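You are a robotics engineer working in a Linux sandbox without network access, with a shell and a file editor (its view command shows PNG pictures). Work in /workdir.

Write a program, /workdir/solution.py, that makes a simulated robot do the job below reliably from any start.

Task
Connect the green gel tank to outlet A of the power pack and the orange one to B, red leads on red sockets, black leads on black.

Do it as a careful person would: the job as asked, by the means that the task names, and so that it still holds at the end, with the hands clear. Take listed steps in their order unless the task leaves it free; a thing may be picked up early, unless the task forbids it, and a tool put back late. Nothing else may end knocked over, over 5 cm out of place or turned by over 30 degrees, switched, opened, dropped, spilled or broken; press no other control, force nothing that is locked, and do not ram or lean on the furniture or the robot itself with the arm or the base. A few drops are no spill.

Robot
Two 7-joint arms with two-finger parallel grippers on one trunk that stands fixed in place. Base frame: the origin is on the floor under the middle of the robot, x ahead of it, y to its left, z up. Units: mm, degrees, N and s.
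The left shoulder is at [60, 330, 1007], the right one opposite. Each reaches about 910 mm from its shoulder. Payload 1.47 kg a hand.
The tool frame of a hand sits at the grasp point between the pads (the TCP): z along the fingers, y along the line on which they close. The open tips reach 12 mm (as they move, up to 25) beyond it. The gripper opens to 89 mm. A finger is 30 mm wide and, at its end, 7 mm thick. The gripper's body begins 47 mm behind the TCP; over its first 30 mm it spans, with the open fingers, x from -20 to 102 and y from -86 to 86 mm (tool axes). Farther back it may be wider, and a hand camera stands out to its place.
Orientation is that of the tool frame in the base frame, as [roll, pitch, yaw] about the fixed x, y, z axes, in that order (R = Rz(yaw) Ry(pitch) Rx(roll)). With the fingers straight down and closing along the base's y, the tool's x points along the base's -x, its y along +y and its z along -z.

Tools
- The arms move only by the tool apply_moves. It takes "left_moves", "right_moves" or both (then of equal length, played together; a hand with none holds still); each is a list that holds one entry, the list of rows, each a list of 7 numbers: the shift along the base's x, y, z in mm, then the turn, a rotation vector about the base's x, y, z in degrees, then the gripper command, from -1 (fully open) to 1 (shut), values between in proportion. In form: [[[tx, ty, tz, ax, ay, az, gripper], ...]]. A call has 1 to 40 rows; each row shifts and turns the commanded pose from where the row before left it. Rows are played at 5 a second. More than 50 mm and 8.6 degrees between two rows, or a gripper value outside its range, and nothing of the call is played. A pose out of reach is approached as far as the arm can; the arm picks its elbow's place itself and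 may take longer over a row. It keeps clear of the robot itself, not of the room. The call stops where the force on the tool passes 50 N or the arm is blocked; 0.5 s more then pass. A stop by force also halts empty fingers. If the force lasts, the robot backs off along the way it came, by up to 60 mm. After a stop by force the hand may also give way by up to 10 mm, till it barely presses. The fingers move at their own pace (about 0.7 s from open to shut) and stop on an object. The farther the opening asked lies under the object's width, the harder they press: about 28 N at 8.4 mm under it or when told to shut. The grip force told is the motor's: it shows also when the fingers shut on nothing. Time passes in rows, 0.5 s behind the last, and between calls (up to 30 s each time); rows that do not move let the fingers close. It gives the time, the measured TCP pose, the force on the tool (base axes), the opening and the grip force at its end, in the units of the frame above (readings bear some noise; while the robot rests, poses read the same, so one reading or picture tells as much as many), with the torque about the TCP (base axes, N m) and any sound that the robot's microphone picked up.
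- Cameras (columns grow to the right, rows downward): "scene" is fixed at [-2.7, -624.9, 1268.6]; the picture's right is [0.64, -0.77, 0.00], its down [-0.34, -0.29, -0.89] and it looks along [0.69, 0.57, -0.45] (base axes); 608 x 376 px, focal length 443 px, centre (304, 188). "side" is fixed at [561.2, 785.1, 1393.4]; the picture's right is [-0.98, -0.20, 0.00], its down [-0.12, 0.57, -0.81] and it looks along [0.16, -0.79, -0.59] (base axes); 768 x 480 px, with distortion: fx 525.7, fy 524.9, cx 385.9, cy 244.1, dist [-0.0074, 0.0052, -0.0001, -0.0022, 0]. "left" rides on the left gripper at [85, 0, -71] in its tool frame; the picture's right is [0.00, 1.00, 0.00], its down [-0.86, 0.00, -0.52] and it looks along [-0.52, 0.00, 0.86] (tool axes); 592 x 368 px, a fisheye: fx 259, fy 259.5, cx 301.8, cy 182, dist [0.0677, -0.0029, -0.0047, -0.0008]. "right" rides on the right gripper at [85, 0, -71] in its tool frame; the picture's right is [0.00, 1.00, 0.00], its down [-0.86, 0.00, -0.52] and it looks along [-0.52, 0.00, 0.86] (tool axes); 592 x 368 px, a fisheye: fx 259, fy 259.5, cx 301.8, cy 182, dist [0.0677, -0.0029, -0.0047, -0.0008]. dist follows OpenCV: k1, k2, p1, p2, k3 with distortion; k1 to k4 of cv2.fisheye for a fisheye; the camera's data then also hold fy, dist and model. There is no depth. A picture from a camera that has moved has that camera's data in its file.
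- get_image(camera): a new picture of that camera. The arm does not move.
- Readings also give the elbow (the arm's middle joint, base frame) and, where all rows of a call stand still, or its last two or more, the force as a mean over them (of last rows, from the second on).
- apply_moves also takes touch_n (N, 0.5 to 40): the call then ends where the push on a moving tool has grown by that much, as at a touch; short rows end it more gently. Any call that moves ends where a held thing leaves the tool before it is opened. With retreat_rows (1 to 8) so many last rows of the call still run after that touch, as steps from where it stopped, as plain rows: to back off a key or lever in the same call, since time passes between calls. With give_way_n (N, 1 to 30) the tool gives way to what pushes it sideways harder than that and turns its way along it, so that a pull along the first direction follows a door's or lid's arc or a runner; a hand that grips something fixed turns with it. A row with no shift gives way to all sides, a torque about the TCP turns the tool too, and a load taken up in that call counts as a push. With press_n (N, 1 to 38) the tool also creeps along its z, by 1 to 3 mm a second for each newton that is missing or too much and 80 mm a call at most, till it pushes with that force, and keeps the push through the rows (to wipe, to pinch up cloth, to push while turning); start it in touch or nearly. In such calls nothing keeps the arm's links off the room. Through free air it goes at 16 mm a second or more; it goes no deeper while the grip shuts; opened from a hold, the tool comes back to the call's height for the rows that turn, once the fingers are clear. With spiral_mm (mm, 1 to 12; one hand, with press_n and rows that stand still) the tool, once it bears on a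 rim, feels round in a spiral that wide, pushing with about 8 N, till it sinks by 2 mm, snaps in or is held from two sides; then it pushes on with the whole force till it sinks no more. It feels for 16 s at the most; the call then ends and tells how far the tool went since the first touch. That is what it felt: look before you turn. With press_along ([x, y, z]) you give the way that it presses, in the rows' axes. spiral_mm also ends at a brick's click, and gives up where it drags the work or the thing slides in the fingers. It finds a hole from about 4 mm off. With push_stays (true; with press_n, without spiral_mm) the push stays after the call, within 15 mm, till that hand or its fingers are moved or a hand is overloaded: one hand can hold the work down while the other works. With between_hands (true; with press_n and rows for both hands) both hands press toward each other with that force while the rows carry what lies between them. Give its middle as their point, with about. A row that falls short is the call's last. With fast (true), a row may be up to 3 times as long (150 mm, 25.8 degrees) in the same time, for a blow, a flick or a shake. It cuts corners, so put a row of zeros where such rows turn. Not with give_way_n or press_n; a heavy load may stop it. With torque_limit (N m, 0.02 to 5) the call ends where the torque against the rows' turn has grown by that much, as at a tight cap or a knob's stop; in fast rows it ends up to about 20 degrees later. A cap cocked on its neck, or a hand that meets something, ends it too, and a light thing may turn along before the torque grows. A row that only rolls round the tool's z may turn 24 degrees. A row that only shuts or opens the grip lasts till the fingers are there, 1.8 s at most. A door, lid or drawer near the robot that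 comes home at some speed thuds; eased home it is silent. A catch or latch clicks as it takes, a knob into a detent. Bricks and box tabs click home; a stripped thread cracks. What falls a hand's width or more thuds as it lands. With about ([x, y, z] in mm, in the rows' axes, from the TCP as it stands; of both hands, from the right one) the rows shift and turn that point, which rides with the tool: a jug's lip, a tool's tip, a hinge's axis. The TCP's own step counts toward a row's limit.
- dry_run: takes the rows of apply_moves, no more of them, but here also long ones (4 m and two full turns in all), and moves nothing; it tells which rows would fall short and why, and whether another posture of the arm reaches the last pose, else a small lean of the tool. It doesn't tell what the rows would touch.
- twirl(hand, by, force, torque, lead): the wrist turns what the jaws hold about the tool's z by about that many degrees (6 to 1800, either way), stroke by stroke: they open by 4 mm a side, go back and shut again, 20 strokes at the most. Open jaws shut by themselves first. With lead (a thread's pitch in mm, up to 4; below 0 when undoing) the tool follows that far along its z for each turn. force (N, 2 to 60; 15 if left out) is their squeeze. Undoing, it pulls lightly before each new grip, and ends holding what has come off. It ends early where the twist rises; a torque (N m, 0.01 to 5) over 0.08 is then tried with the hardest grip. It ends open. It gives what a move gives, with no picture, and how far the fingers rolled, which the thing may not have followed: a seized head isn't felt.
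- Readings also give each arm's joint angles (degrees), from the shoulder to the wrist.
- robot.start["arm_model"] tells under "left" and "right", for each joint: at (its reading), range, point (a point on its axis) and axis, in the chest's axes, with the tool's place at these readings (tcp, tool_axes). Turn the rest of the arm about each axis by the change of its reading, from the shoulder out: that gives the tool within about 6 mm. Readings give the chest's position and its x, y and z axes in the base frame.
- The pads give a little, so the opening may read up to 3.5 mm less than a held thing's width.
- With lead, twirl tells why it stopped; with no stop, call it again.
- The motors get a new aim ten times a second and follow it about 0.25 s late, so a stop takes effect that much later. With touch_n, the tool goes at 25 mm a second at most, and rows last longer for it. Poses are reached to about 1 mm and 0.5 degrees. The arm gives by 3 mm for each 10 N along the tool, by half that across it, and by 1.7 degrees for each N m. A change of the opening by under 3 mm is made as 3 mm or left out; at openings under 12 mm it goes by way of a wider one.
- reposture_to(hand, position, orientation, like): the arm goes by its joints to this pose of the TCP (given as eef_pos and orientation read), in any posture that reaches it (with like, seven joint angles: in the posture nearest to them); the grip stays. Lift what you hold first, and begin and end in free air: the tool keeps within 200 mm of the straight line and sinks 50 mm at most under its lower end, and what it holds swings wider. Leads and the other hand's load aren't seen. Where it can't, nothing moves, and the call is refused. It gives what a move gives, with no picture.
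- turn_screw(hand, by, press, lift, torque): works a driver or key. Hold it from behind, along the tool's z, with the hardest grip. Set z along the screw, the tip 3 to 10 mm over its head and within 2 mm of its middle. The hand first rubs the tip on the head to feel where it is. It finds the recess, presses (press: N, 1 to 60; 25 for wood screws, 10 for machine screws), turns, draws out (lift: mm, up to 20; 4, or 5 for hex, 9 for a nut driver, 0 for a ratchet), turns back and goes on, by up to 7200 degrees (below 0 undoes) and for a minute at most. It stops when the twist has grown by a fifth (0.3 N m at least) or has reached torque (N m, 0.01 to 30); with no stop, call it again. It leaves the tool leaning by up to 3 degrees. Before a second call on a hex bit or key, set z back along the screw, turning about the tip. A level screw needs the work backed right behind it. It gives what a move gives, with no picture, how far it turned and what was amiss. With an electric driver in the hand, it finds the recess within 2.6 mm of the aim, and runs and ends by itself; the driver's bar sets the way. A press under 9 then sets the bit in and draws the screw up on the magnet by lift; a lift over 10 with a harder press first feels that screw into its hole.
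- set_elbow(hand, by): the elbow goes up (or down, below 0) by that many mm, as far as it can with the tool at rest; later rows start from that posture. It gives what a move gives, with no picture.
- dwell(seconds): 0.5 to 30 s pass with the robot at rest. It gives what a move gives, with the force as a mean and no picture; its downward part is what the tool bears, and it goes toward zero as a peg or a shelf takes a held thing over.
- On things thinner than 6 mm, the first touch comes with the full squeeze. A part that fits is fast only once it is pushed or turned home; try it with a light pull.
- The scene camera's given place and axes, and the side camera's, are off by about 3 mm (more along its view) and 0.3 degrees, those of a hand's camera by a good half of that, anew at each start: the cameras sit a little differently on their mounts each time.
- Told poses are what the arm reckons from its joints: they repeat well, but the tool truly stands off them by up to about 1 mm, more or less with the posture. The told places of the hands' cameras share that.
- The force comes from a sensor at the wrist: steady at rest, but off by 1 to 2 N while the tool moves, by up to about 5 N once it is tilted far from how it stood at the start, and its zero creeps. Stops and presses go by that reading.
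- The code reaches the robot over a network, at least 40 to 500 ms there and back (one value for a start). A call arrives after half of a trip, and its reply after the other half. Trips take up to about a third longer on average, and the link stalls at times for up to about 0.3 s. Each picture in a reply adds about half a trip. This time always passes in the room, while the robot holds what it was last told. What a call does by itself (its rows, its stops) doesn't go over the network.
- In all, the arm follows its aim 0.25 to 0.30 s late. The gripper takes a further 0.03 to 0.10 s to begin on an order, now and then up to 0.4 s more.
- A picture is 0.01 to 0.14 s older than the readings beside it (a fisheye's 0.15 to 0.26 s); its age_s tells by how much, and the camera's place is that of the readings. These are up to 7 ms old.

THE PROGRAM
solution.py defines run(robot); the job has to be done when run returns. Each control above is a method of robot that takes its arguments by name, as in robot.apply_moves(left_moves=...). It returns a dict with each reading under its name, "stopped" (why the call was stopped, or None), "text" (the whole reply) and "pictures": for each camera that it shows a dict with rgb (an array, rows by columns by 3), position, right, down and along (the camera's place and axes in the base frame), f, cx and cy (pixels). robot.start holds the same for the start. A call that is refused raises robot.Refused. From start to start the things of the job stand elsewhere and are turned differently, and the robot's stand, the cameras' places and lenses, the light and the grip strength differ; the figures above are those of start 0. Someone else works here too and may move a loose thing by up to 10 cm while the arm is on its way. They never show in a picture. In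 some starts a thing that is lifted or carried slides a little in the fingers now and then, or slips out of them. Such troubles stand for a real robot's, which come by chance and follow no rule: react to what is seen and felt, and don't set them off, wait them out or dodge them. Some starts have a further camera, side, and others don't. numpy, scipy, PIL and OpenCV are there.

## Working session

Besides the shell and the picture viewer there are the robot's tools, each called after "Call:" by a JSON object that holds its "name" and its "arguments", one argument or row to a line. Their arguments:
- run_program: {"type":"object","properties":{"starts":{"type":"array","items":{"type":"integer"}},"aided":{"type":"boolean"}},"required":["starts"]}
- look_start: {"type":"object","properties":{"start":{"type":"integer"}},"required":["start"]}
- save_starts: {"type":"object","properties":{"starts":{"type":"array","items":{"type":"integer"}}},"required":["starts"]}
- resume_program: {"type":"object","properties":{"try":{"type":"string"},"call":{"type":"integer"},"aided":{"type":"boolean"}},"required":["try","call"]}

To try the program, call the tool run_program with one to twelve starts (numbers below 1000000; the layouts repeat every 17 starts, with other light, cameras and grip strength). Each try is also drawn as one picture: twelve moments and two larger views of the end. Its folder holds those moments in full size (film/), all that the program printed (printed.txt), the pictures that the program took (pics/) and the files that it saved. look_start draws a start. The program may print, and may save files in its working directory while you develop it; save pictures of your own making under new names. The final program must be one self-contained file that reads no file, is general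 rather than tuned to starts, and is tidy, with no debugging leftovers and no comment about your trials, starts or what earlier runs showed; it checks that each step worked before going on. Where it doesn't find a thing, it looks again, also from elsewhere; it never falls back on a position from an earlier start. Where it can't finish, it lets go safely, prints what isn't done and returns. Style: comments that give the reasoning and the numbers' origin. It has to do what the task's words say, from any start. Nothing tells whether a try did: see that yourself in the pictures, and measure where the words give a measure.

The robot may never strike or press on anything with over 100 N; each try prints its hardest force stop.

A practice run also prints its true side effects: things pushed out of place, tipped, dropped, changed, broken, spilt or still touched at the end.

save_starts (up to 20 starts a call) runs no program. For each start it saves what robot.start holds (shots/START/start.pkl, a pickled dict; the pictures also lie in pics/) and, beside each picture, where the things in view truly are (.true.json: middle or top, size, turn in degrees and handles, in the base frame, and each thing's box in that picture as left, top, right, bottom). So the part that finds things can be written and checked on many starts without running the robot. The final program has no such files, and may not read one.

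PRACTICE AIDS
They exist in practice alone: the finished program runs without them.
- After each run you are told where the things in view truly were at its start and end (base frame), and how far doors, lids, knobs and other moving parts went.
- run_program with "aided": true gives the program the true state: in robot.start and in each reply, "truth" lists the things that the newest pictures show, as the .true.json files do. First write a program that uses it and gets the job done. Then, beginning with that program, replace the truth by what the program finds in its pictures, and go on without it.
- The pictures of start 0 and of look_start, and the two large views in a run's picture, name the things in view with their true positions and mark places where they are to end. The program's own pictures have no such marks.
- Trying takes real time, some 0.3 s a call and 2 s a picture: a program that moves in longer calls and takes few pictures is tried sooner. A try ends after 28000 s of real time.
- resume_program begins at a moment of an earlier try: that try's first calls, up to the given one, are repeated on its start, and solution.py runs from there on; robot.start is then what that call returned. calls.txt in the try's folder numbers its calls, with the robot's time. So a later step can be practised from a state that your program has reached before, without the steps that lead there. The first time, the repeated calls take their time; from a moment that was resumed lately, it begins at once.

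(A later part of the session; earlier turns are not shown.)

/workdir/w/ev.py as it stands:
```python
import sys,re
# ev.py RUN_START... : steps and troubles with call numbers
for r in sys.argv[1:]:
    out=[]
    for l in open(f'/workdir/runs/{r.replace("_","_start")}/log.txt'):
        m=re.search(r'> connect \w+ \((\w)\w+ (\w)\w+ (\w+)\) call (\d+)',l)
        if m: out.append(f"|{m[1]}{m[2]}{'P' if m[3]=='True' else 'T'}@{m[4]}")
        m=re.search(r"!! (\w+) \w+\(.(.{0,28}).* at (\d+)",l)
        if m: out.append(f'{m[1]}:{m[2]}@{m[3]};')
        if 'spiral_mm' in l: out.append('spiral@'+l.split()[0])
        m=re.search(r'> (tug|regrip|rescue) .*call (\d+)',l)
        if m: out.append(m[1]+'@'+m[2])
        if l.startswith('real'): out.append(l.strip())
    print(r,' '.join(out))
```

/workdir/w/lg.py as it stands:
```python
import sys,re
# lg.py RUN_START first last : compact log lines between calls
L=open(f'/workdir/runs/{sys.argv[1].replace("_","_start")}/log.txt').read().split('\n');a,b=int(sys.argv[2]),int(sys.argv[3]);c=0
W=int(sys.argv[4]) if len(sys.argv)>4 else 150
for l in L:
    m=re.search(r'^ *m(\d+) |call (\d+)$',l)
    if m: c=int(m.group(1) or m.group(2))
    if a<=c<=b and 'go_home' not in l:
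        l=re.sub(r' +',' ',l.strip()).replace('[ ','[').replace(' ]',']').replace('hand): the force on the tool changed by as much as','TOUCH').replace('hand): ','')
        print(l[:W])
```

Call:
{"name": "run_program", "arguments": {
  "starts": [695674,286281,828123,401136,887629,770942,939243,826025,728140,592226,34015,937957],
  "aided": true
}}

```text
start 695674: the program ran to its end; ended at 925 s after 397 calls; force stops 0; side effects: none; picture: runs/014_start695674/film.png
truly, at the start (base frame, mm): red lead middle [707.0, 269.0, 743.0]; red banana plug middle [556.0, 248.0, 746.0], turned -91.0 degrees; red banana plug middle [557.0, 293.0, 746.0], turned -91.0 degrees; black lead middle [784.0, 311.0, 742.0]; black banana plug middle [630.0, 289.0, 746.0], turned -91.0 degrees; black banana plug middle [631.0, 335.0, 746.0], turned -91.0 degrees; black lead middle [717.0, -321.0, 742.0]; black banana plug middle [563.0, -309.0, 746.0], turned -86.0 degrees; black banana plug middle [566.0, -353.0, 746.0], turned -86.0 degrees; red lead middle [731.0, -494.0, 731.0]; red banana plug middle [594.0, -429.0, 746.0], turned -111.0 degrees; red banana plug middle [579.0, -471.0, 746.0], turned -110.0 degrees; electrophoresis tank middle [662.0, -201.0, 780.0], turned 179.0 degrees; electrophoresis tank middle [670.0, 157.0, 780.0], turned 178.0 degrees
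truly, at the end (base frame, mm): red lead middle [612.0, 121.0, 815.0]; red banana plug middle [595.0, 159.0, 835.0], turned -129.0 degrees; red banana plug middle [628.0, 4.0, 780.0], turned 94.0 degrees; black lead middle [632.0, 167.0, 810.0]; black banana plug middle [745.0, 155.0, 835.0], turned -143.0 degrees; black banana plug middle [626.0, 46.0, 780.0], turned -87.0 degrees; black lead middle [645.0, -185.0, 816.0]; black banana plug middle [737.0, -202.0, 835.0], turned -38.0 degrees; black banana plug middle [633.0, -47.0, 780.0], turned -87.0 degrees; red lead middle [581.0, -211.0, 790.0]; red banana plug middle [635.0, -90.0, 780.0], turned 93.0 degrees; red banana plug middle [587.0, -199.0, 834.0], turned 32.0 degrees; electrophoresis tank middle [662.0, -201.0, 780.0], turned 179.0 degrees; electrophoresis tank middle [670.0, 157.0, 780.0], turned 178.0 degrees; gel power pack middle [719.0, -16.0, 787.0], turned -87.0 degrees
truly, parts that move: tip box lid turns from 0 (shut) to 110 (open) degrees: -0 at the start, -0 to -0 on the way, -0 at the end
All eight plugs are in.

start 286281: the program ran to its end; ended at 1019 s after 432 calls; force stops 0; side effects: none; picture: runs/014_start286281/film.png
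truly, at the start (base frame, mm): red lead middle [764.0, 190.0, 742.0]; red banana plug middle [613.0, 156.0, 746.0], turned -86.0 degrees; red banana plug middle [610.0, 201.0, 746.0], turned -86.0 degrees; black lead middle [811.0, 375.0, 742.0]; black banana plug middle [667.0, 317.0, 746.0], turned -76.0 degrees; black banana plug middle [657.0, 361.0, 746.0], turned -76.0 degrees; black lead middle [754.0, -416.0, 743.0]; black banana plug middle [600.0, -409.0, 746.0], turned -88.0 degrees; black banana plug middle [605.0, -451.0, 746.0], turned -78.0 degrees; red lead middle [814.0, -428.0, 745.0]; red banana plug middle [683.0, -505.0, 746.0], turned -55.0 degrees; red banana plug middle [706.0, -541.0, 746.0], turned -48.0 degrees; electrophoresis tank middle [678.0, 60.0, 780.0], turned 174.0 degrees; gel power pack middle [725.0, -131.0, 787.0], turned -91.0 degrees
truly, at the end (base frame, mm): red lead middle [601.0, 38.0, 817.0]; red banana plug middle [604.0, 67.0, 834.0], turned -129.0 degrees; red banana plug middle [637.0, -103.0, 780.0], turned 89.0 degrees; black lead middle [645.0, 54.0, 813.0]; black banana plug middle [637.0, -61.0, 780.0], turned 89.0 degrees; black banana plug middle [753.0, 52.0, 834.0], turned -144.0 degrees; black lead middle [690.0, -285.0, 804.0]; black banana plug middle [751.0, -317.0, 834.0], turned -56.0 degrees; black banana plug middle [637.0, -155.0, 780.0], turned -90.0 degrees; red lead middle [646.0, -294.0, 816.0]; red banana plug middle [636.0, -197.0, 780.0], turned 89.0 degrees; red banana plug middle [601.0, -320.0, 834.0], turned 167.0 degrees; electrophoresis tank middle [676.0, -319.0, 780.0], turned -179.0 degrees; electrophoresis tank middle [678.0, 60.0, 780.0], turned 174.0 degrees; gel power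 pack middle [725.0, -131.0, 787.0], turned -91.0 degrees
truly, parts that move: tip box lid turns from 0 (shut) to 110 (open) degrees: -0 at the start, -0 to -0 on the way, -0 at the end; tip box lid turns from 0 (shut) to 110 (open) degrees: -0 at the start, -0 to -0 on the way, -0 at the end; tip box lid turns from 0 (shut) to 110 (open) degrees: -0 at the start, -0 to -0 on the way, -0 at the end
red socket of outlet B: the plug sits badly in the fingers
All eight plugs are in.

start 828123: the program ran to its end; ended at 1227 s after 496 calls; force stops 0; side effects: none; picture: runs/014_start828123/film.png
truly, at the start (base frame, mm): red lead middle [787.0, 304.0, 743.0]; red banana plug middle [637.0, 260.0, 746.0], turned -83.0 degrees; red banana plug middle [636.0, 300.0, 746.0], turned -87.0 degrees; black lead middle [728.0, 312.0, 744.0]; black banana plug middle [575.0, 343.0, 746.0], turned -112.0 degrees; black banana plug middle [593.0, 387.0, 746.0], turned -110.0 degrees; black lead middle [777.0, -348.0, 742.0]; black banana plug middle [640.0, -276.0, 746.0], turned -109.0 degrees; black banana plug middle [625.0, -318.0, 746.0], turned -109.0 degrees; red lead middle [710.0, -502.0, 727.0]; red banana plug middle [588.0, -416.0, 746.0], turned -121.0 degrees; red banana plug middle [565.0, -455.0, 746.0], turned -121.0 degrees; electrophoresis tank middle [666.0, -187.0, 780.0], turned -179.0 degrees; gel power pack middle [727.0, -13.0, 787.0], turned -88.0 degrees
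truly, at the end (base frame, mm): red lead middle [613.0, 134.0, 828.0]; red banana plug middle [596.0, 155.0, 834.0], turned -151.0 degrees; red banana plug middle [640.0, 12.0, 780.0], turned 90.0 degrees; black lead middle [636.0, 139.0, 846.0]; black banana plug middle [745.0, 159.0, 835.0], turned -31.0 degrees; black banana plug middle [637.0, 54.0, 780.0], turned 91.0 degrees; black lead middle [653.0, -165.0, 814.0]; black banana plug middle [741.0, -185.0, 834.0], turned -56.0 degrees; black banana plug middle [641.0, -40.0, 780.0], turned -89.0 degrees; red lead middle [577.0, -199.0, 789.0]; red banana plug middle [641.0, -82.0, 780.0], turned 90.0 degrees; red banana plug middle [591.0, -188.0, 835.0], turned 31.0 degrees; electrophoresis tank middle [666.0, -187.0, 780.0], turned -179.0 degrees; electrophoresis tank middle [671.0, 157.0, 780.0], turned -179.0 degrees; gel power pack middle [729.0, -13.0, 787.0], turned -89.0 degrees
truly, parts that move: tip box lid turns from 0 (shut) to 110 (open) degrees: -0 at the start, -0 to -0 on the way, -0 at the end; tip box lid turns from 0 (shut) to 110 (open) degrees: -0 at the start, -0 to -0 on the way, -0 at the end; tip box lid turns from 0 (shut) to 110 (open) degrees: -0 at the start, -0 to -0 on the way, -0 at the end
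black socket of the green tank: the fingers shut on no plug
black socket of the green tank: the plug sits badly in the fingers
black socket of outlet A: there is no room for the fingers at the plug
All eight plugs are in.

start 401136: the program ran to its end; ended at 1029 s after 405 calls; force stops 0; side effects: none; picture: runs/014_start401136/film.png
truly, at the start (base frame, mm): red lead middle [704.0, 297.0, 742.0]; red banana plug middle [551.0, 274.0, 746.0], turned -90.0 degrees; red banana plug middle [551.0, 319.0, 746.0], turned -90.0 degrees; black lead middle [791.0, 406.0, 742.0]; black banana plug middle [645.0, 355.0, 746.0], turned -79.0 degrees; black banana plug middle [637.0, 399.0, 746.0], turned -79.0 degrees; black lead middle [814.0, -291.0, 742.0]; black banana plug middle [663.0, -325.0, 746.0], turned -69.0 degrees; black banana plug middle [679.0, -367.0, 746.0], turned -69.0 degrees; red lead middle [726.0, -394.0, 742.0]; red banana plug middle [570.0, -388.0, 746.0], turned -60.0 degrees; red banana plug middle [592.0, -427.0, 746.0], turned -60.0 degrees; electrophoresis tank middle [657.0, 166.0, 780.0], turned 178.0 degrees; electrophoresis tank middle [662.0, -198.0, 780.0], turned -175.0 degrees
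truly, at the end (base frame, mm): red lead middle [589.0, 141.0, 819.0]; red banana plug middle [582.0, 168.0, 834.0], turned -140.0 degrees; red banana plug middle [642.0, 6.0, 780.0], turned 92.0 degrees; black lead middle [630.0, 158.0, 822.0]; black banana plug middle [641.0, 48.0, 780.0], turned 91.0 degrees; black banana plug middle [732.0, 164.0, 834.0], turned -151.0 degrees; black lead middle [654.0, -168.0, 814.0]; black banana plug middle [737.0, -192.0, 834.0], turned -37.0 degrees; black banana plug middle [643.0, -46.0, 780.0], turned -88.0 degrees; red lead middle [579.0, -209.0, 787.0]; red banana plug middle [645.0, -88.0, 780.0], turned 91.0 degrees; red banana plug middle [588.0, -205.0, 835.0], turned -34.0 degrees; electrophoresis tank middle [657.0, 166.0, 780.0], turned 178.0 degrees; electrophoresis tank middle [662.0, -198.0, 780.0], turned -175.0 degrees; gel power pack middle [731.0, -18.0, 787.0], turned -89.0 degrees
truly, parts that move: tip box lid turns from 0 (shut) to 110 (open) degrees: -0 at the start, -0 to -0 on the way, -0 at the end
All eight plugs are in.

start 887629: the program ran to its end; ended at 1024 s after 506 calls; force stops 0; side effects: none; picture: runs/014_start887629/film.png
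truly, at the start (base frame, mm): red lead middle [719.0, 261.0, 742.0]; red banana plug middle [565.0, 272.0, 746.0], turned -102.0 degrees; red banana plug middle [575.0, 316.0, 746.0], turned -102.0 degrees; black lead middle [754.0, 325.0, 742.0]; black banana plug middle [606.0, 367.0, 746.0], turned -114.0 degrees; black banana plug middle [624.0, 408.0, 746.0], turned -114.0 degrees; black lead middle [766.0, -288.0, 743.0]; black banana plug middle [613.0, -307.0, 746.0], turned -74.0 degrees; black banana plug middle [625.0, -351.0, 746.0], turned -74.0 degrees; red lead middle [719.0, -368.0, 742.0]; red banana plug middle [569.0, -405.0, 746.0], turned -68.0 degrees; red banana plug middle [586.0, -447.0, 746.0], turned -68.0 degrees; electrophoresis tank middle [659.0, -206.0, 781.0], turned 175.0 degrees; electrophoresis tank middle [643.0, 170.0, 781.0], turned -175.0 degrees; gel power pack middle [725.0, -20.0, 787.0], turned -90.0 degrees
truly, at the end (base frame, mm): red lead middle [614.0, 45.0, 784.0]; red banana plug middle [638.0, 4.0, 780.0], turned -89.0 degrees; red banana plug middle [569.0, 163.0, 834.0], turned -164.0 degrees; black lead middle [619.0, 164.0, 811.0]; black banana plug middle [637.0, 46.0, 780.0], turned 91.0 degrees; black banana plug middle [719.0, 174.0, 834.0], turned -146.0 degrees; black lead middle [659.0, -105.0, 803.0]; black banana plug middle [636.0, -48.0, 780.0], turned -89.0 degrees; black banana plug middle [734.0, -211.0, 835.0], turned -28.0 degrees; red lead middle [574.0, -192.0, 804.0]; red banana plug middle [639.0, -90.0, 780.0], turned 91.0 degrees; red banana plug middle [585.0, -199.0, 834.0], turned -32.0 degrees; electrophoresis tank middle [644.0, 169.0, 780.0], turned -176.0 degrees; electrophoresis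 tank middle [659.0, -205.0, 780.0], turned 175.0 degrees; gel power pack middle [726.0, -21.0, 787.0], turned -89.0 degrees
truly, parts that move: tip box lid turns from 0 (shut) to 110 (open) degrees: -0 at the start, -0 to -0 on the way, -0 at the end
red socket of the green tank: the lead stays caught
red socket of the green tank: the lead stays caught
black socket of the orange tank: the lead stays caught
black socket of outlet B: the plug sits badly in the fingers
All eight plugs are in.

start 770942: the program ran to its end; ended at 1047 s after 440 calls; force stops 0; side effects: none; picture: runs/014_start770942/film.png
truly, at the start (base frame, mm): red lead middle [748.0, 257.0, 742.0]; red banana plug middle [594.0, 266.0, 746.0], turned -102.0 degrees; red banana plug middle [603.0, 310.0, 746.0], turned -102.0 degrees; black lead middle [726.0, 357.0, 742.0]; black banana plug middle [571.0, 350.0, 746.0], turned -96.0 degrees; black banana plug middle [575.0, 395.0, 746.0], turned -96.0 degrees; black lead middle [803.0, -301.0, 742.0]; black banana plug middle [649.0, -305.0, 746.0], turned -80.0 degrees; black banana plug middle [656.0, -349.0, 746.0], turned -80.0 degrees; red lead middle [710.0, -396.0, 742.0]; red banana plug middle [556.0, -362.0, 746.0], turned -86.0 degrees; red banana plug middle [560.0, -407.0, 746.0], turned -86.0 degrees; electrophoresis tank middle [682.0, -211.0, 780.0], turned 177.0 degrees; electrophoresis tank middle [666.0, 158.0, 780.0], turned -175.0 degrees
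truly, at the end (base frame, mm): red lead middle [577.0, 128.0, 811.0]; red banana plug middle [591.0, 152.0, 835.0], turned -129.0 degrees; red banana plug middle [643.0, -2.0, 780.0], turned 87.0 degrees; black lead middle [639.0, 161.0, 813.0]; black banana plug middle [644.0, 40.0, 780.0], turned 87.0 degrees; black banana plug middle [741.0, 165.0, 834.0], turned -134.0 degrees; black lead middle [674.0, -165.0, 806.0]; black banana plug middle [757.0, -215.0, 834.0], turned -58.0 degrees; black banana plug middle [640.0, -54.0, 780.0], turned 87.0 degrees; red lead middle [598.0, -218.0, 788.0]; red banana plug middle [607.0, -207.0, 835.0], turned -37.0 degrees; red banana plug middle [637.0, -95.0, 780.0], turned 87.0 degrees; electrophoresis tank middle [666.0, 158.0, 780.0], turned -175.0 degrees; electrophoresis tank middle [682.0, -211.0, 780.0], turned 177.0 degrees; gel power pack middle [730.0, -32.0, 787.0], turned -93.0 degrees
truly, parts that move: tip box lid turns from 0 (shut) to 110 (open) degrees: -0 at the start, -0 to -0 on the way, -0 at the end; tip box lid turns from 0 (shut) to 110 (open) degrees: -0 at the start, -0 to -0 on the way, -0 at the end; tip box lid turns from 0 (shut) to 110 (open) degrees: -0 at the start, -0 to -0 on the way, -0 at the end
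black socket of outlet B: the fingers shut on no plug
All eight plugs are in.

start 939243: the program ran to its end; ended at 877 s after 398 calls; force stops 0; side effects: none; picture: runs/014_start939243/film.png
truly, at the start (base frame, mm): red lead middle [806.0, 266.0, 742.0]; red banana plug middle [653.0, 251.0, 746.0], turned -93.0 degrees; red banana plug middle [655.0, 296.0, 746.0], turned -93.0 degrees; black lead middle [780.0, 408.0, 742.0]; black banana plug middle [629.0, 376.0, 746.0], turned -86.0 degrees; black banana plug middle [626.0, 421.0, 746.0], turned -86.0 degrees; black lead middle [814.0, -291.0, 742.0]; black banana plug middle [661.0, -316.0, 746.0], turned -73.0 degrees; black banana plug middle [674.0, -358.0, 746.0], turned -73.0 degrees; red lead middle [735.0, -462.0, 742.0]; red banana plug middle [596.0, -394.0, 746.0], turned -108.0 degrees; red banana plug middle [583.0, -437.0, 746.0], turned -108.0 degrees; electrophoresis tank middle [665.0, -205.0, 780.0], turned 180.0 degrees; electrophoresis tank middle [645.0, 154.0, 780.0], turned 180.0 degrees
truly, at the end (base frame, mm): red lead middle [575.0, 134.0, 817.0]; red banana plug middle [571.0, 154.0, 835.0], turned -134.0 degrees; red banana plug middle [627.0, 4.0, 780.0], turned 86.0 degrees; black lead middle [619.0, 155.0, 823.0]; black banana plug middle [630.0, 46.0, 780.0], turned 85.0 degrees; black banana plug middle [720.0, 153.0, 834.0], turned -152.0 degrees; black lead middle [651.0, -168.0, 811.0]; black banana plug middle [740.0, -205.0, 834.0], turned -38.0 degrees; black banana plug middle [623.0, -48.0, 780.0], turned -94.0 degrees; red lead middle [580.0, -197.0, 803.0]; red banana plug middle [619.0, -90.0, 780.0], turned 85.0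 degrees; red banana plug middle [590.0, -205.0, 835.0], turned -29.0 degrees; electrophoresis tank middle [645.0, 154.0, 780.0], turned 180.0 degrees; electrophoresis tank middle [665.0, -205.0, 780.0], turned 180.0 degrees; gel power pack middle [713.0, -30.0, 787.0], turned -95.0 degrees
truly, parts that move: tip box lid turns from 0 (shut) to 110 (open) degrees: -0 at the start, -0 to -0 on the way, -0 at the end
All eight plugs are in.

start 826025: the program ran to its end; ended at 908 s after 413 calls; force stops 0; side effects: none; picture: runs/014_start826025/film.png
truly, at the start (base frame, mm): red lead middle [814.0, 358.0, 742.0]; red banana plug middle [687.0, 270.0, 746.0], turned -64.0 degrees; red banana plug middle [667.0, 310.0, 746.0], turned -64.0 degrees; black lead middle [705.0, 264.0, 742.0]; black banana plug middle [551.0, 249.0, 746.0], turned -93.0 degrees; black banana plug middle [554.0, 294.0, 746.0], turned -93.0 degrees; black lead middle [759.0, -318.0, 742.0]; black banana plug middle [605.0, -308.0, 746.0], turned -86.0 degrees; black banana plug middle [608.0, -353.0, 746.0], turned -86.0 degrees; red lead middle [799.0, -446.0, 742.0]; red banana plug middle [646.0, -417.0, 746.0], turned -92.0 degrees; red banana plug middle [645.0, -462.0, 746.0], turned -92.0 degrees; electrophoresis tank middle [665.0, 165.0, 780.0], turned 180.0 degrees; electrophoresis tank middle [687.0, -201.0, 780.0], turned 174.0 degrees; gel power pack middle [724.0, -19.0, 787.0], turned -84.0 degrees
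truly, at the end (base frame, mm): red lead middle [655.0, 110.0, 849.0]; red banana plug middle [634.0, -2.0, 780.0], turned 96.0 degrees; red banana plug middle [590.0, 165.0, 834.0], turned -166.0 degrees; black lead middle [683.0, 145.0, 812.0]; black banana plug middle [740.0, 165.0, 835.0], turned -120.0 degrees; black banana plug middle [630.0, 40.0, 780.0], turned -85.0 degrees; black lead middle [658.0, -186.0, 818.0]; black banana plug middle [761.0, -209.0, 834.0], turned -49.0 degrees; black banana plug middle [639.0, -54.0, 780.0], turned -84.0 degrees; red lead middle [549.0, -200.0, 798.0]; red banana plug middle [644.0, -95.0, 780.0], turned -84.0 degrees; red banana plug middle [612.0, -194.0, 834.0], turned -39.0 degrees; electrophoresis tank middle [665.0, 165.0, 780.0], turned 180.0 degrees; electrophoresis tank middle [687.0, -201.0, 780.0], turned 174.0 degrees; gel power pack middle [724.0, -19.0, 787.0], turned -84.0 degrees
truly, parts that move: tip box lid turns from 0 (shut) to 110 (open) degrees: -0 at the start, -0 to -0 on the way, -0 at the end
All eight plugs are in.

start 728140: the program ran to its end; ended at 1541 s after 629 calls; force stops 1, the hardest at 50 N; side effects: none; picture: runs/014_start728140/film.png
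truly, at the start (base frame, mm): red lead middle [711.0, 245.0, 742.0]; red banana plug middle [557.0, 257.0, 746.0], turned -103.0 degrees; red banana plug middle [567.0, 300.0, 746.0], turned -103.0 degrees; black lead middle [789.0, 345.0, 742.0]; black banana plug middle [645.0, 402.0, 746.0], turned -120.0 degrees; black banana plug middle [667.0, 441.0, 746.0], turned -120.0 degrees; black lead middle [816.0, -331.0, 742.0]; black banana plug middle [662.0, -313.0, 746.0], turned -88.0 degrees; black banana plug middle [663.0, -358.0, 746.0], turned -88.0 degrees; red lead middle [719.0, -397.0, 742.0]; red banana plug middle [569.0, -358.0, 746.0], turned -96.0 degrees; red banana plug middle [564.0, -403.0, 746.0], turned -96.0 degrees; electrophoresis tank middle [640.0, 163.0, 781.0], turned -178.0 degrees; gel power pack middle [728.0, -20.0, 787.0], turned -91.0 degrees
truly, at the end (base frame, mm): red lead middle [633.0, 60.0, 822.0]; red banana plug middle [640.0, 7.0, 780.0], turned 89.0 degrees; red banana plug middle [576.0, 171.0, 834.0], turned -144.0 degrees; black lead middle [626.0, 157.0, 825.0]; black banana plug middle [641.0, 49.0, 780.0], turned 89.0 degrees; black banana plug middle [726.0, 177.0, 834.0], turned -131.0 degrees; black lead middle [670.0, -164.0, 808.0]; black banana plug middle [755.0, -193.0, 834.0], turned -40.0 degrees; black banana plug middle [639.0, -45.0, 780.0], turned 89.0 degrees; red lead middle [596.0, -216.0, 789.0]; red banana plug middle [606.0, -210.0, 835.0], turned -53.0 degrees; red banana plug middle [639.0, -87.0, 780.0], turned 87.0 degrees; electrophoresis tank middle [651.0, 174.0, 780.0], turned -178.0 degrees; electrophoresis tank middle [681.0, -201.0, 780.0], turned -173.0 degrees; gel power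 pack middle [728.0, -20.0, 787.0], turned -91.0 degrees
truly, parts that move: tip box lid turns from 0 (shut) to 110 (open) degrees: -0 at the start, -0 to -0 on the way, -0 at the end
red socket of the green tank: the lead stays caught
red socket of outlet A: the left arm was stopped: stopped in row 5 (left hand): the held thing left the tool; the commanded pose is now the measured one
red socket of outlet A: the fingers shut on no plug
red socket of outlet A: the plug is not where it was seen
red socket of outlet A: the plug sits badly in the fingers
red socket of outlet A: the fingers shut on no plug
black socket of outlet B: a pose is out of reach
All eight plugs are in.

start 592226: the program ran to its end; ended at 987 s after 426 calls; force stops 0; side effects: none; picture: runs/014_start592226/film.png
truly, at the start (base frame, mm): red lead middle [769.0, 236.0, 742.0]; red banana plug middle [616.0, 261.0, 746.0], turned -108.0 degrees; red banana plug middle [630.0, 304.0, 746.0], turned -108.0 degrees; black lead middle [757.0, 470.0, 742.0]; black banana plug middle [629.0, 382.0, 746.0], turned -64.0 degrees; black banana plug middle [609.0, 423.0, 746.0], turned -64.0 degrees; black lead middle [803.0, -320.0, 745.0]; black banana plug middle [643.0, -309.0, 746.0], turned -96.0 degrees; black banana plug middle [660.0, -346.0, 746.0], turned -86.0 degrees; red lead middle [767.0, -363.0, 743.0]; red banana plug middle [622.0, -409.0, 746.0], turned -75.0 degrees; red banana plug middle [636.0, -449.0, 746.0], turned -65.0 degrees; electrophoresis tank middle [659.0, 161.0, 781.0], turned -178.0 degrees
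truly, at the end (base frame, mm): red lead middle [580.0, 81.0, 779.0]; red banana plug middle [576.0, 162.0, 834.0], turned -128.0 degrees; red banana plug middle [637.0, 14.0, 780.0], turned 90.0 degrees; black lead middle [622.0, 181.0, 812.0]; black banana plug middle [638.0, 56.0, 780.0], turned 89.0 degrees; black banana plug middle [723.0, 193.0, 835.0], turned -144.0 degrees; black lead middle [708.0, -147.0, 802.0]; black banana plug middle [760.0, -184.0, 834.0], turned -15.0 degrees; black banana plug middle [636.0, -38.0, 780.0], turned 89.0 degrees; red lead middle [653.0, -118.0, 819.0]; red banana plug middle [611.0, -200.0, 835.0], turned -12.0 degrees; red banana plug middle [635.0, -79.0, 780.0], turned 88.0 degrees; electrophoresis tank middle [649.0, 177.0, 780.0], turned -168.0 degrees; electrophoresis tank middle [686.0, -192.0, 780.0], turned -174.0 degrees; gel power pack middle [725.0, -13.0, 787.0], turned -91.0 degrees
truly, parts that move: tip box lid turns from 0 (shut) to 110 (open) degrees: -0 at the start, -0 to -0 on the way, -0 at the end
All eight plugs are in.

start 34015: the program ran to its end; ended at 1190 s after 500 calls; force stops 0; side effects: none; picture: runs/014_start34015/film.png
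truly, at the start (base frame, mm): red lead middle [795.0, 270.0, 742.0]; red banana plug middle [641.0, 264.0, 746.0], turned -96.0 degrees; red banana plug middle [645.0, 309.0, 746.0], turned -96.0 degrees; black lead middle [732.0, 366.0, 742.0]; black banana plug middle [578.0, 377.0, 746.0], turned -103.0 degrees; black banana plug middle [587.0, 421.0, 746.0], turned -103.0 degrees; black lead middle [705.0, -267.0, 742.0]; black banana plug middle [556.0, -309.0, 746.0], turned -66.0 degrees; black banana plug middle [574.0, -350.0, 746.0], turned -66.0 degrees; red lead middle [801.0, -358.0, 742.0]; red banana plug middle [651.0, -397.0, 746.0], turned -67.0 degrees; red banana plug middle [669.0, -439.0, 746.0], turned -67.0 degrees; electrophoresis tank middle [650.0, 147.0, 780.0], turned -179.0 degrees; gel power pack middle [720.0, -26.0, 787.0], turned -89.0 degrees
truly, at the end (base frame, mm): red lead middle [599.0, 132.0, 815.0]; red banana plug middle [575.0, 147.0, 834.0], turned -146.0 degrees; red banana plug middle [631.0, -1.0, 780.0], turned 92.0 degrees; black lead middle [625.0, 149.0, 821.0]; black banana plug middle [631.0, 41.0, 780.0], turned 91.0 degrees; black banana plug middle [725.0, 149.0, 834.0], turned -151.0 degrees; black lead middle [779.0, -261.0, 785.0]; black banana plug middle [824.0, -260.0, 746.0], turned -117.0 degrees; black banana plug middle [758.0, -215.0, 835.0], turned 16.0 degrees; red lead middle [557.0, -213.0, 788.0]; red banana plug middle [632.0, -95.0, 780.0], turned 91.0 degrees; red banana plug middle [608.0, -214.0, 835.0], turned -35.0 degrees; electrophoresis tank middle [650.0, 148.0, 780.0], turned -179.0 degrees; electrophoresis tank middle [683.0, -215.0, 781.0], turned 180.0 degrees; gel power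 pack middle [720.0, -26.0, 787.0], turned -89.0 degrees
truly, parts that move: tip box lid turns from 0 (shut) to 110 (open) degrees: -0 at the start, -0 to -0 on the way, -0 at the end; tip box lid turns from 0 (shut) to 110 (open) degrees: -0 at the start, -0 to -0 on the way, -0 at the end; tip box lid turns from 0 (shut) to 110 (open) degrees: -0 at the start, -0 to -0 on the way, -0 at the end
black socket of the orange tank: the lead stays caught
black socket of the orange tank: the lead stays caught
black socket of outlet B: the plug is not where it was seen
black socket of outlet B: no free black plug was found
black socket of outlet B: no free black plug was found
black socket of outlet B: no free black plug was found
black socket of outlet B: the plug is not where it was seen
black socket of outlet B: no free black plug was found
black socket of outlet B: no free black plug was found
black socket of outlet B: no free black plug was found
Not done: black socket of outlet B.

start 937957: the program ran to its end; ended at 1266 s after 536 calls; force stops 0; side effects: none; picture: runs/014_start937957/film.png
truly, at the start (base frame, mm): red lead middle [749.0, 405.0, 742.0]; red banana plug middle [625.0, 311.0, 746.0], turned -63.0 degrees; red banana plug middle [604.0, 352.0, 746.0], turned -63.0 degrees; black lead middle [804.0, 400.0, 744.0]; black banana plug middle [651.0, 463.0, 746.0], turned -120.0 degrees; black banana plug middle [699.0, 498.0, 746.0], turned -114.0 degrees; black lead middle [779.0, -225.0, 742.0]; black banana plug middle [627.0, -253.0, 746.0], turned -71.0 degrees; black banana plug middle [642.0, -296.0, 746.0], turned -71.0 degrees; red lead middle [743.0, -402.0, 742.0]; red banana plug middle [592.0,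 -365.0, 746.0], turned -95.0 degrees; red banana plug middle [588.0, -410.0, 746.0], turned -95.0 degrees; electrophoresis tank middle [679.0, 203.0, 780.0], turned 180.0 degrees; electrophoresis tank middle [664.0, -156.0, 781.0], turned -179.0 degrees; gel power pack middle [711.0, 21.0, 787.0], turned -97.0 degrees
truly, at the end (base frame, mm): red lead middle [585.0, 186.0, 810.0]; red banana plug middle [605.0, 203.0, 834.0], turned -142.0 degrees; red banana plug middle [627.0, 57.0, 780.0], turned 84.0 degrees; black lead middle [641.0, 193.0, 812.0]; black banana plug middle [755.0, 203.0, 834.0], turned -148.0 degrees; black banana plug middle [631.0, 99.0, 780.0], turned -96.0 degrees; black lead middle [728.0, -129.0, 807.0]; black banana plug middle [699.0, -241.0, 766.0], turned -80.0 degrees; black banana plug middle [732.0, -179.0, 834.0], turned 30.0 degrees; red lead middle [569.0, -148.0, 803.0]; red banana plug middle [616.0, -37.0, 780.0], turned 83.0 degrees; red banana plug middle [583.0, -161.0, 834.0], turned -34.0 degrees; electrophoresis tank middle [658.0, -170.0, 780.0], turned 173.0 degrees; electrophoresis tank middle [679.0, 203.0, 780.0], turned 180.0 degrees; gel power pack middle [711.0, 21.0, 787.0], turned -97.0 degrees
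truly, parts that move: tip box lid turns from 0 (shut) to 110 (open) degrees: -0 at the start, -0 to -0 on the way, -0 at the end
black socket of the green tank: a pose is out of reach
black socket of the orange tank: the socket was not found
black socket of outlet B: the plug is not where it was seen
black socket of outlet B: no free black plug was found
black socket of outlet B: the plug is not where it was seen
black socket of outlet B: no free black plug was found
black socket of outlet B: no free black plug was found
black socket of outlet B: the plug is not where it was seen
black socket of outlet B: the plug is not where it was seen
black socket of outlet B: the plug is not where it was seen
Not done: black socket of outlet B.
```

```bash
cd /workdir; python3 w/ev.py $(ls runs | grep ^014 | sed 's/_start/_/')
```

```text
014_286281 |grT@26 |grP@71 |gbT@122 |gbP@163 |obT@216 |obP@261 |orT@313 |orP@357 pick_up:the plug sits badly in the f@369; real 1839.15
014_34015 |grT@22 spiral@m56 |grP@70 |gbT@128 |gbP@176 |obT@232 carry_to_tank:the lead stays caught')@253; carry_to_tank:the lead stays caught')@281; |obP@331 close_look:the plug is not where it was@336; spot_plug:no free black plug was found@346; spot_plug:no free black plug was found@356; spot_plug:no free black plug was found@366; |orT@369 |orP@406 |obP@462 close_look:the plug is not where it was@467; spot_plug:no free black plug was found@477; spot_plug:no free black plug was found@487; spot_plug:no free black plug was found@497; real 2058.98
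014_401136 |grT@21 spiral@m51 |grP@64 |gbT@117 |gbP@161 |obT@214 |obP@252 |orT@313 |orP@350 real 1653.84
014_592226 |grT@21 spiral@m67 |grP@79 |gbT@131 |gbP@176 |obT@228 |obP@269 |orT@322 |orP@365 real 1768.63
014_695674 |grT@22 |grP@63 |gbT@115 |gbP@153 |obT@209 |obP@248 |orT@303 |orP@341 real 1588.67
014_728140 |grT@21 carry_to_tank:the lead stays caught')@40; |grP@89 approach:the left arm was stopped: st@141; grasp:the fingers shut on no plug'@158; close_look:the plug is not where it was@168; pick_up:the plug sits badly in the f@192; |gbT@204 |gbP@247 |grP@300 grasp:the fingers shut on no plug'@313; |obT@414 |obP@455 grasp:a pose is out of reach')@466; |orT@533 |orP@572 real 2949.12
014_770942 |grT@22 spiral@m54 |grP@67 |gbT@122 spiral@m150 |gbP@164 |obT@222 |obP@271 grasp:the fingers shut on no plug'@288; |orT@346 |orP@387 real 1741.58
014_826025 |gbT@22 |gbP@63 |grT@120 |grP@162 |obT@217 |obP@262 |orT@317 |orP@359 real 1667.71
014_828123 |grT@23 |grP@67 |gbT@125 grasp:the fingers shut on no plug'@142; pick_up:the plug sits badly in the f@168; |gbP@223 grasp:there is no room for the fin@228; |obT@301 |obP@346 |orT@400 |orP@442 real 2320.53
014_887629 |grT@23 carry_to_tank:the lead stays caught')@42; carry_to_tank:the lead stays caught')@71; |grP@120 |gbT@176 |gbP@214 |obT@271 carry_to_tank:the lead stays caught')@290; |obP@336 pick_up:the plug sits badly in the f@351; |orT@414 |orP@452 real 1916.11
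014_937957 |grT@22 |grP@63 |gbT@119 haul:a pose is out of reach')@133; |gbP@185 |obT@241 approach:the socket was not found')@307; |obP@363 close_look:the plug is not where it was@370; spot_plug:no free black plug was found@380; close_look:the plug is not where it was@386; spot_plug:no free black plug was found@396; |orT@399 |orP@438 |obP@493 spot_plug:no free black plug was found@500; close_look:the plug is not where it was@512; close_look:the plug is not where it was@523; close_look:the plug is not where it was@533; real 2066.70
014_939243 |grT@21 |grP@60 |gbT@117 |gbP@156 |obT@210 |obP@254 |orT@306 |orP@345 real 1610.87
```

View /workdir/runs/014_start34015/film.png

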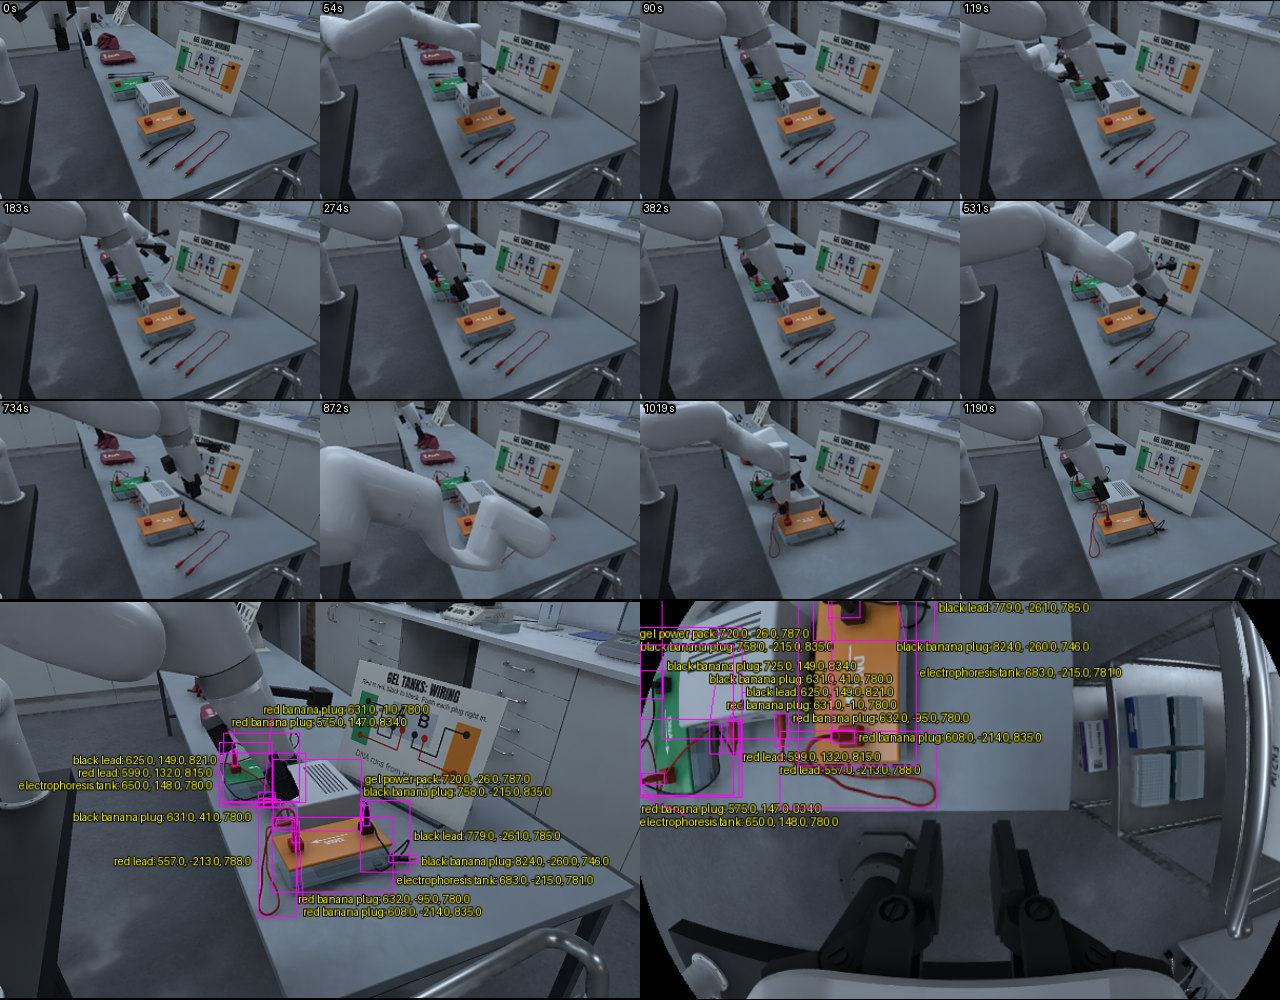

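```bash
cd /workdir && python3 w/lg.py 014_34015 240 312 135 | grep -v "^= find_\|^> go_\|^v[0-9]" | cut -c1-135
```

```text
m240 r t512 4 [560.9 -305.6 779.] F [-0.7 0.1 0.] w 22.0 J [-16 24 19 121 -12 36 -12]
m241 r t514 11 [561.2 -306.3 765.] F [-0.7 0.3 0.4] w 22.0 J [-16 26 18 121 -13 35 -12] TOUCH
m242 r t515 1 [561.2 -306.2 765.1] F [-0.6 0.2 0.6] w 12.0 J [-15 26 18 121 -14 36 -12]
m243 r t517 7 [574.5 -300. 809.9] F [0.2 0.5 -0.6] w 12.0 J [-16 22 20 117 -11 42 -14]
held truth centre in tool [-5.6 -0.2 18.7] tilt 90
< grasp True
> carry_to_tank right (orange black False) call 244
m245 r t519 4 [605.1 -300.3 849.1] F [1. 0.6 -2.4] w 12.0 J [-15 23 20 108 -10 50 -13]
> hoist right 100 170 260 call 245
m246 r t522 22 [654.8 -321.4 875.8] F [-0.2 0.2 -1.5] w 12.0 J [-18 23 20 108 -5 39 -14] TOUCH
m247 r t523 2 [645.5 -324.1 881.4] F [0.6 1.3 -3.1] w 12.0 J [-19 20 20 110 -5 39 -14]
= haul right ([785.2 -376.4 939.9] (0 45 0)) ([785.2 -376.4 999.9] (0 45 0)) -> False
< hoist False
m248 r t524 2 [645.6 -324.1 881.4] F [0.5 1.3 -2.9] w 12.0 J [-19 20 20 110 -5 39 -14]
> hoist right 170 70 260 call 248
m249 r t531 23 [780.5 -292.4 919.1] F [-1.8 0.3 -2.7] w 12.0 J [-8 33 12 94 -9 20 2] TOUCH
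m250 r t532 2 [769.3 -297.8 920.1] F [-1.3 0.9 -2.6] w 12.0 J [-8 31 12 98 -9 18 2]
m251 r t534 10 [779.4 -295.1 922.] F [-1.7 0.7 -2.8] w 12.0 J [-7 32 11 96 -10 17 3] TOUCH
m252 r t535 2 [770.1 -301.6 918.4] F [-0.6 0.3 -0.6] w 12.0 J [-8 31 11 100 -9 15 3]
= haul right ([855.2 -276.4 939.9] (0 45 0)) ([855.2 -276.4 999.9] (0 45 0)) -> False
< hoist False
m253 r t536 2 [770.2 -301.2 917.9] F [-0.6 -0.2 -0.2] w 12.0 J [-8 31 11 99 -10 16 3]
!! carry_to_tank Trouble('the lead stays caught') at 253
> recover right black call 253
> lay_out right black call 253
m254 r t536 1 [770. -300.7 917.9] F [-0.6 -0.1 -0.1] w 12.0 J [-9 31 12 98 -9 17 2]
m255 r t541 16 [697.5 -329.3 924.2] F [0. 0.5 -1.6] w 12.0 J [-12 19 12 111 -6 24 1] TOUCH
m256 r t542 2 [701.7 -324.8 914.8] F [-0.7 -0.1 0.1] w 12.0 J [-11 21 12 110 -7 22 2]
= haul right ([770.2 -301.2 917.9] None) ([625.2 -356.4 929.9] (0 20 0.00)) ([542.6 -346.5 949.9] (0 20 0)) -> False
> let_go right call 256
m257 r t543 5 [702. -325.1 914.1] F [-0.5 0.1 0.] w 12.0 J [-7 37 11 74 -7 69 2]
m258 r t550 31 [702.2 -325.5 768.6] F [-0.8 -0.2 1.7] w 12.0 J [-6 47 9 82 -9 52 2] TOUCH
m259 r t551 1 [701.2 -325.2 768.6] F [-1.1 -0.3 0.5] w 21.1 J [-6 47 9 82 -8 52 2]
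m260 r t553 5 [701.4 -324.9 818.3] F [-0.7 0. 0.1] w 21.6 J [-7 43 10 81 -8 57 2]
m261 r t556 11 [542.7 -346.9 1029.6] F [-0.6 0.1 0.3] w 21.6 J [-12 -13 9 127 4 47 -5]
> pick_up right black call 261
> spot_plug right black call 261
< spot_plug ([576.4 -348. 745.9] 15.37 black 0.88 0.00 0)
> close_look right ([576.4 -348. 745.9] 15.37 black 0.88 0.00 0) call 262
m263 r t561 6 [552.3 -354.4 860.8] F [-0.7 0.2 0.6] w 21.6 J [-11 12 8 120 -2 48 -17]
m265 r t564 5 [583. -481.7 840.8] F [-0.6 -0.2 0.2] w 21.6 J [-19 22 3 109 -2 48 -30]
= fit_plug (v39 v40) ([573.8 -349.8 745.9] 15.08 black 0.91 0.00 0) -> ([573. -349.9 742.9] 15.06 black 0.91 0.00 -3.45)
< close_look ([573.9 -349.6 745.9] 15.06 black 0.91 0.00 0)
> grasp right ([573.9 -349.6 745.9] 15.06 black 0.91 0.00 0) call 266
> straddle right [580.2 -347.9 764.9] (15.06 0 0) call 266
m267 r t567 5 [580.5 -347.3 840.2] F [-0.7 -0.3 0.2] w 21.6 J [-8 19 7 115 -3 46 -15]
m268 r t569 4 [580.4 -349.1 794.4] F [-0.3 -0.2 0.1] w 21.6 J [-8 24 6 116 -4 40 -14]
m269 r t570 4 [580.1 -347. 778.7] F [-0.4 -0.3 0.2] w 21.6 J [-8 26 6 117 -4 38 -14]
m270 r t572 10 [579.9 -348.3 765.1] F [-0.8 0. 0.6] w 21.6 J [-8 27 6 117 -5 36 -14] TOUCH
m271 r t574 1 [579.8 -348.3 765.] F [-0.8 -0.5 0.] w 12.0 J [-8 27 6 117 -5 36 -14]
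m272 r t576 7 [594.8 -343.9 810.3] F [-0.6 -0.1 -0.2] w 12.0 J [-8 24 6 112 -4 44 -14]
held truth centre in tool [-3.4 -0. 19.3] tilt 90
< grasp True
> carry_to_tank right (orange black False) call 273
m274 r t577 3 [624.1 -344.6 849.3] F [-0.4 -0.1 -0.2] w 12.0 J [-7 25 6 104 -4 51 -14]
> hoist right 100 170 260 call 274
m275 r t585 19 [770.7 -380.7 933.9] F [-0.5 0.9 -0.9] w 12.0 J [-11 29 8 104 7 6 -13] TOUCH
m276 r t586 2 [769.5 -371.1 927.7] F [-0.6 0.8 0.2] w 12.0 J [-8 29 6 106 6 2 -11]
= haul right ([782.3 -385. 939.9] (0 45 0)) ([782.3 -385. 999.9] (0 45 0)) -> False
< hoist False
m277 r t587 2 [769.4 -371. 927.5] F [-0.5 0.1 -0.3] w 12.0 J [-8 29 5 103 6 9 -10]
> hoist right 170 70 260 call 277
m278 r t592 13 [852.6 -285.1 939.9] F [-0.8 0.1 -0.2] w 12.0 J [9 43 -7 81 2 12 4]
m279 r t594 7 [852.2 -285. 954.] F [-1.6 0.2 -1.] w 12.0 J [8 42 -6 80 2 13 3] TOUCH
m280 r t595 2 [844.9 -284.5 946.3] F [-0.8 -0.1 -0.2] w 12.0 J [9 41 -7 83 2 11 4]
= haul right ([852.3 -285. 939.9] (0 45 0)) ([852.3 -285. 999.9] (0 45 0)) -> False
< hoist False
m281 r t596 2 [843.7 -283.8 946.] F [-0.7 0.2 0.4] w 12.0 J [8 42 -6 79 2 19 3]
!! carry_to_tank Trouble('the lead stays caught') at 281
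> recover right black call 281
> lay_out right black call 281
m282 r t597 1 [844.5 -285.1 945.4] F [-0.8 -0.4 -0.5] w 12.0 J [8 42 -6 78 2 20 4]
m283 r t607 24 [640.5 -357. 931.8] F [-0.1 0. -0.8] w 12.0 J [2 10 -5 118 4 30 -6] TOUCH
m284 r t608 2 [650.2 -350.8 928.5] F [-0.6 0.1 0.] w 12.0 J [2 12 -4 117 4 30 -5]
= haul right ([843.7 -283.8 946.] None) ([622.3 -365. 929.9] (0 20 0.00)) ([542.5 -346.6 949.9] (0 20 0)) -> False
> let_go right call 284
m285 r t609 4 [650.5 -351. 928.2] F [-0.3 -0.1 -0.1] w 12.0 J [2 25 -5 90 2 65 -3]
m286 r t617 34 [650.8 -351.4 765.1] F [-0.9 -0.6 0.8] w 12.0 J [1 38 -4 98 3 44 -4] TOUCH
m287 r t618 1 [649.8 -351.5 764.8] F [-0.6 0.1 0.2] w 21.6 J [1 38 -4 98 3 44 -4]
m288 r t620 5 [650.4 -351.1 815.1] F [-0.2 0.3 -0.2] w 21.6 J [2 33 -4 98 3 50 -4]
m289 r t622 10 [541.6 -346.2 1029.3] F [-0.8 0. -0.3] w 21.6 J [2 -14 -4 128 0 46 -2]
> pick_up right black call 289
> spot_plug right black call 289
< spot_plug ([616.3 -365.4 745.9] -19.41 black 1.11 0.00 0)
> close_look right ([616.3 -365.4 745.9] -19.41 black 1.11 0.00 0) call 290
m291 r t627 6 [593.7 -357.5 860.9] F [-0.6 -0.3 0.3] w 21.6 J [0 19 -4 110 2 51 15]
m293 r t630 5 [547. -480.8 841.3] F [-0.6 0.1 -0.1] w 21.6 J [-10 17 -8 118 3 46 0]
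= fit_plug (v43 v44) ([614. -366.6 745.9] -19.45 black 1.03 0.00 0) -> ([614. -366.6 744.] -19.50 black 1.03 0.00 -5.41)
< close_look ([614.6 -366.8 745.9] -19.50 black 1.03 0.00 0)
> grasp right ([614.6 -366.8 745.9] -19.50 black 1.03 0.00 0) call 294
> straddle right [620.7 -369. 764.9] (-19.50 0 0) call 294
m295 r t634 5 [620.2 -368.2 840.] F [-0.6 0.2 0.1] w 21.6 J [0 25 -4 105 2 49 14]
m296 r t635 4 [621.1 -369.8 795.] F [-0.6 0.1 0.6] w 21.6 J [-1 30 -4 106 3 44 14]
m297 r t637 4 [620.5 -368.4 779.] F [-0.5 0. 0.6] w 21.6 J [0 32 -4 106 3 42 14]
m298 r t639 11 [621.1 -369.7 765.] F [-0.6 0.3 0.5] w 21.6 J [-1 34 -4 106 3 41 13] TOUCH
m299 r t640 1 [621. -369.7 765.] F [-0.6 0. 0.3] w 11.6 J [-1 34 -4 106 3 41 13]
m300 r t642 7 [634.9 -375. 809.6] F [-0.8 0. -0.1] w 11.6 J [-1 31 -4 102 3 47 13]
held truth centre in tool [-4.9 -0.3 18.6] tilt 89
< grasp True
> carry_to_tank right (orange black False) call 301
m302 r t644 4 [665.1 -375.2 850.8] F [-0.4 -0.1 0.3] w 11.6 J [-1 33 -4 91 3 56 14]
m303 r t647 12 [705.8 -358.2 900.] F [-1. -0.2 0.] w 12.0 J [-35 46 23 79 44 70 -49]
m304 r t650 8 [745.6 -341.7 919.5] F [-0.9 0. -0.2] w 12.0 J [-50 51 42 93 73 53 -125]
m305 r t655 12 [745.8 -234. 924.9] F [-1.3 -0.3 -0.5] w 11.6 J [-46 54 50 98 85 46 -145] TOUCH
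m306 r t656 2 [737.6 -240.4 919.2] F [-1. -0.3 0.2] w 11.6 J [-47 54 50 99 85 47 -146]
m307 r t658 2 [746.3 -231. 924.5] F [-0.8 -1.1 -1.4] w 11.6 J [-46 54 50 98 86 46 -146]
= haul right ([705.6 -358.1 899.9] (0 20 55)) ([746.2 -341.1 919.9] (0 80 55)) ([746.2 -231.1 925.1] (0 90 55)) -> True
> approach right (orange black False) call 307
m308 r t659 2 [746.2 -231.1 924.2] F [-0.9 -0.6 -1.] w 11.6 J [-46 54 50 98 86 46 -147]
m309 r t661 5 [746. -231.3 880.3] F [-1.3 0.1 0.4] w 11.6 J [-44 60 48 96 85 47 -150]
held truth centre in tool [-4.6 0.6 19.3] tilt 0
< approach (v46 [757.3 -214.7 820.9])
> enter right v46 [757.3 -214.7 820.9] [-0. -0. -1.] call 310
m311 r t663 4 [751. -233.8 865.6] F [-1. -0.3 0.5] w 11.6 J [-43 62 47 94 84 47 -150]
m312 r t665 15 [751. -234.1 855.6] F [-1.1 -0.1 1.2] w 11.6 J [-42 63 46 93 83 47 -150] TOUCH
```

```bash
cd /workdir && ls runs/014_start34015/film runs/014_start887629/film runs/014_start937957/film runs/014_start728140/film | tr '\n' ' '; python3 - <<'EOF'
import cv2,glob
a=cv2.imread(glob.glob('/workdir/runs/014_start34015/film/07*')[0]); b=cv2.imread(glob.glob('/workdir/runs/014_start34015/film/06*')[0]); print(a.shape)
c=lambda im: cv2.resize(cv2.convertScaleAbs(im[130:330,230:480],alpha=1.6),None,fx=2.6,fy=2.6,interpolation=cv2.INTER_CUBIC)
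cv2.imwrite('/workdir/w/m.png',cv2.hconcat([c(b),c(a)]))
EOF
```

```text
runs/014_start34015/film: 00_0s.png 01_54s.png 02_90s.png 03_119s.png 04_183s.png 05_274s.png 06_382s.png 07_531s.png 08_734s.png 09_872s.png 10_1019s.png 11_1190s.png  runs/014_start728140/film: 00_0s.png 01_58s.png 02_111s.png 03_161s.png 04_231s.png 05_332s.png 06_545s.png 07_752s.png 08_926s.png 09_1081s.png 10_1337s.png 11_1541s.png  runs/014_start887629/film: 00_0s.png 01_48s.png 02_86s.png 03_121s.png 04_169s.png 05_237s.png 06_305s.png 07_427s.png 08_599s.png 09_749s.png 10_878s.png 11_1024s.png  runs/014_start937957/film: 00_0s.png 01_53s.png 02_93s.png 03_135s.png 04_207s.png 05_297s.png 06_413s.png 07_581s.png 08_802s.png 09_946s.png 10_1113s.png 11_1266s.png (400, 640, 3)
```

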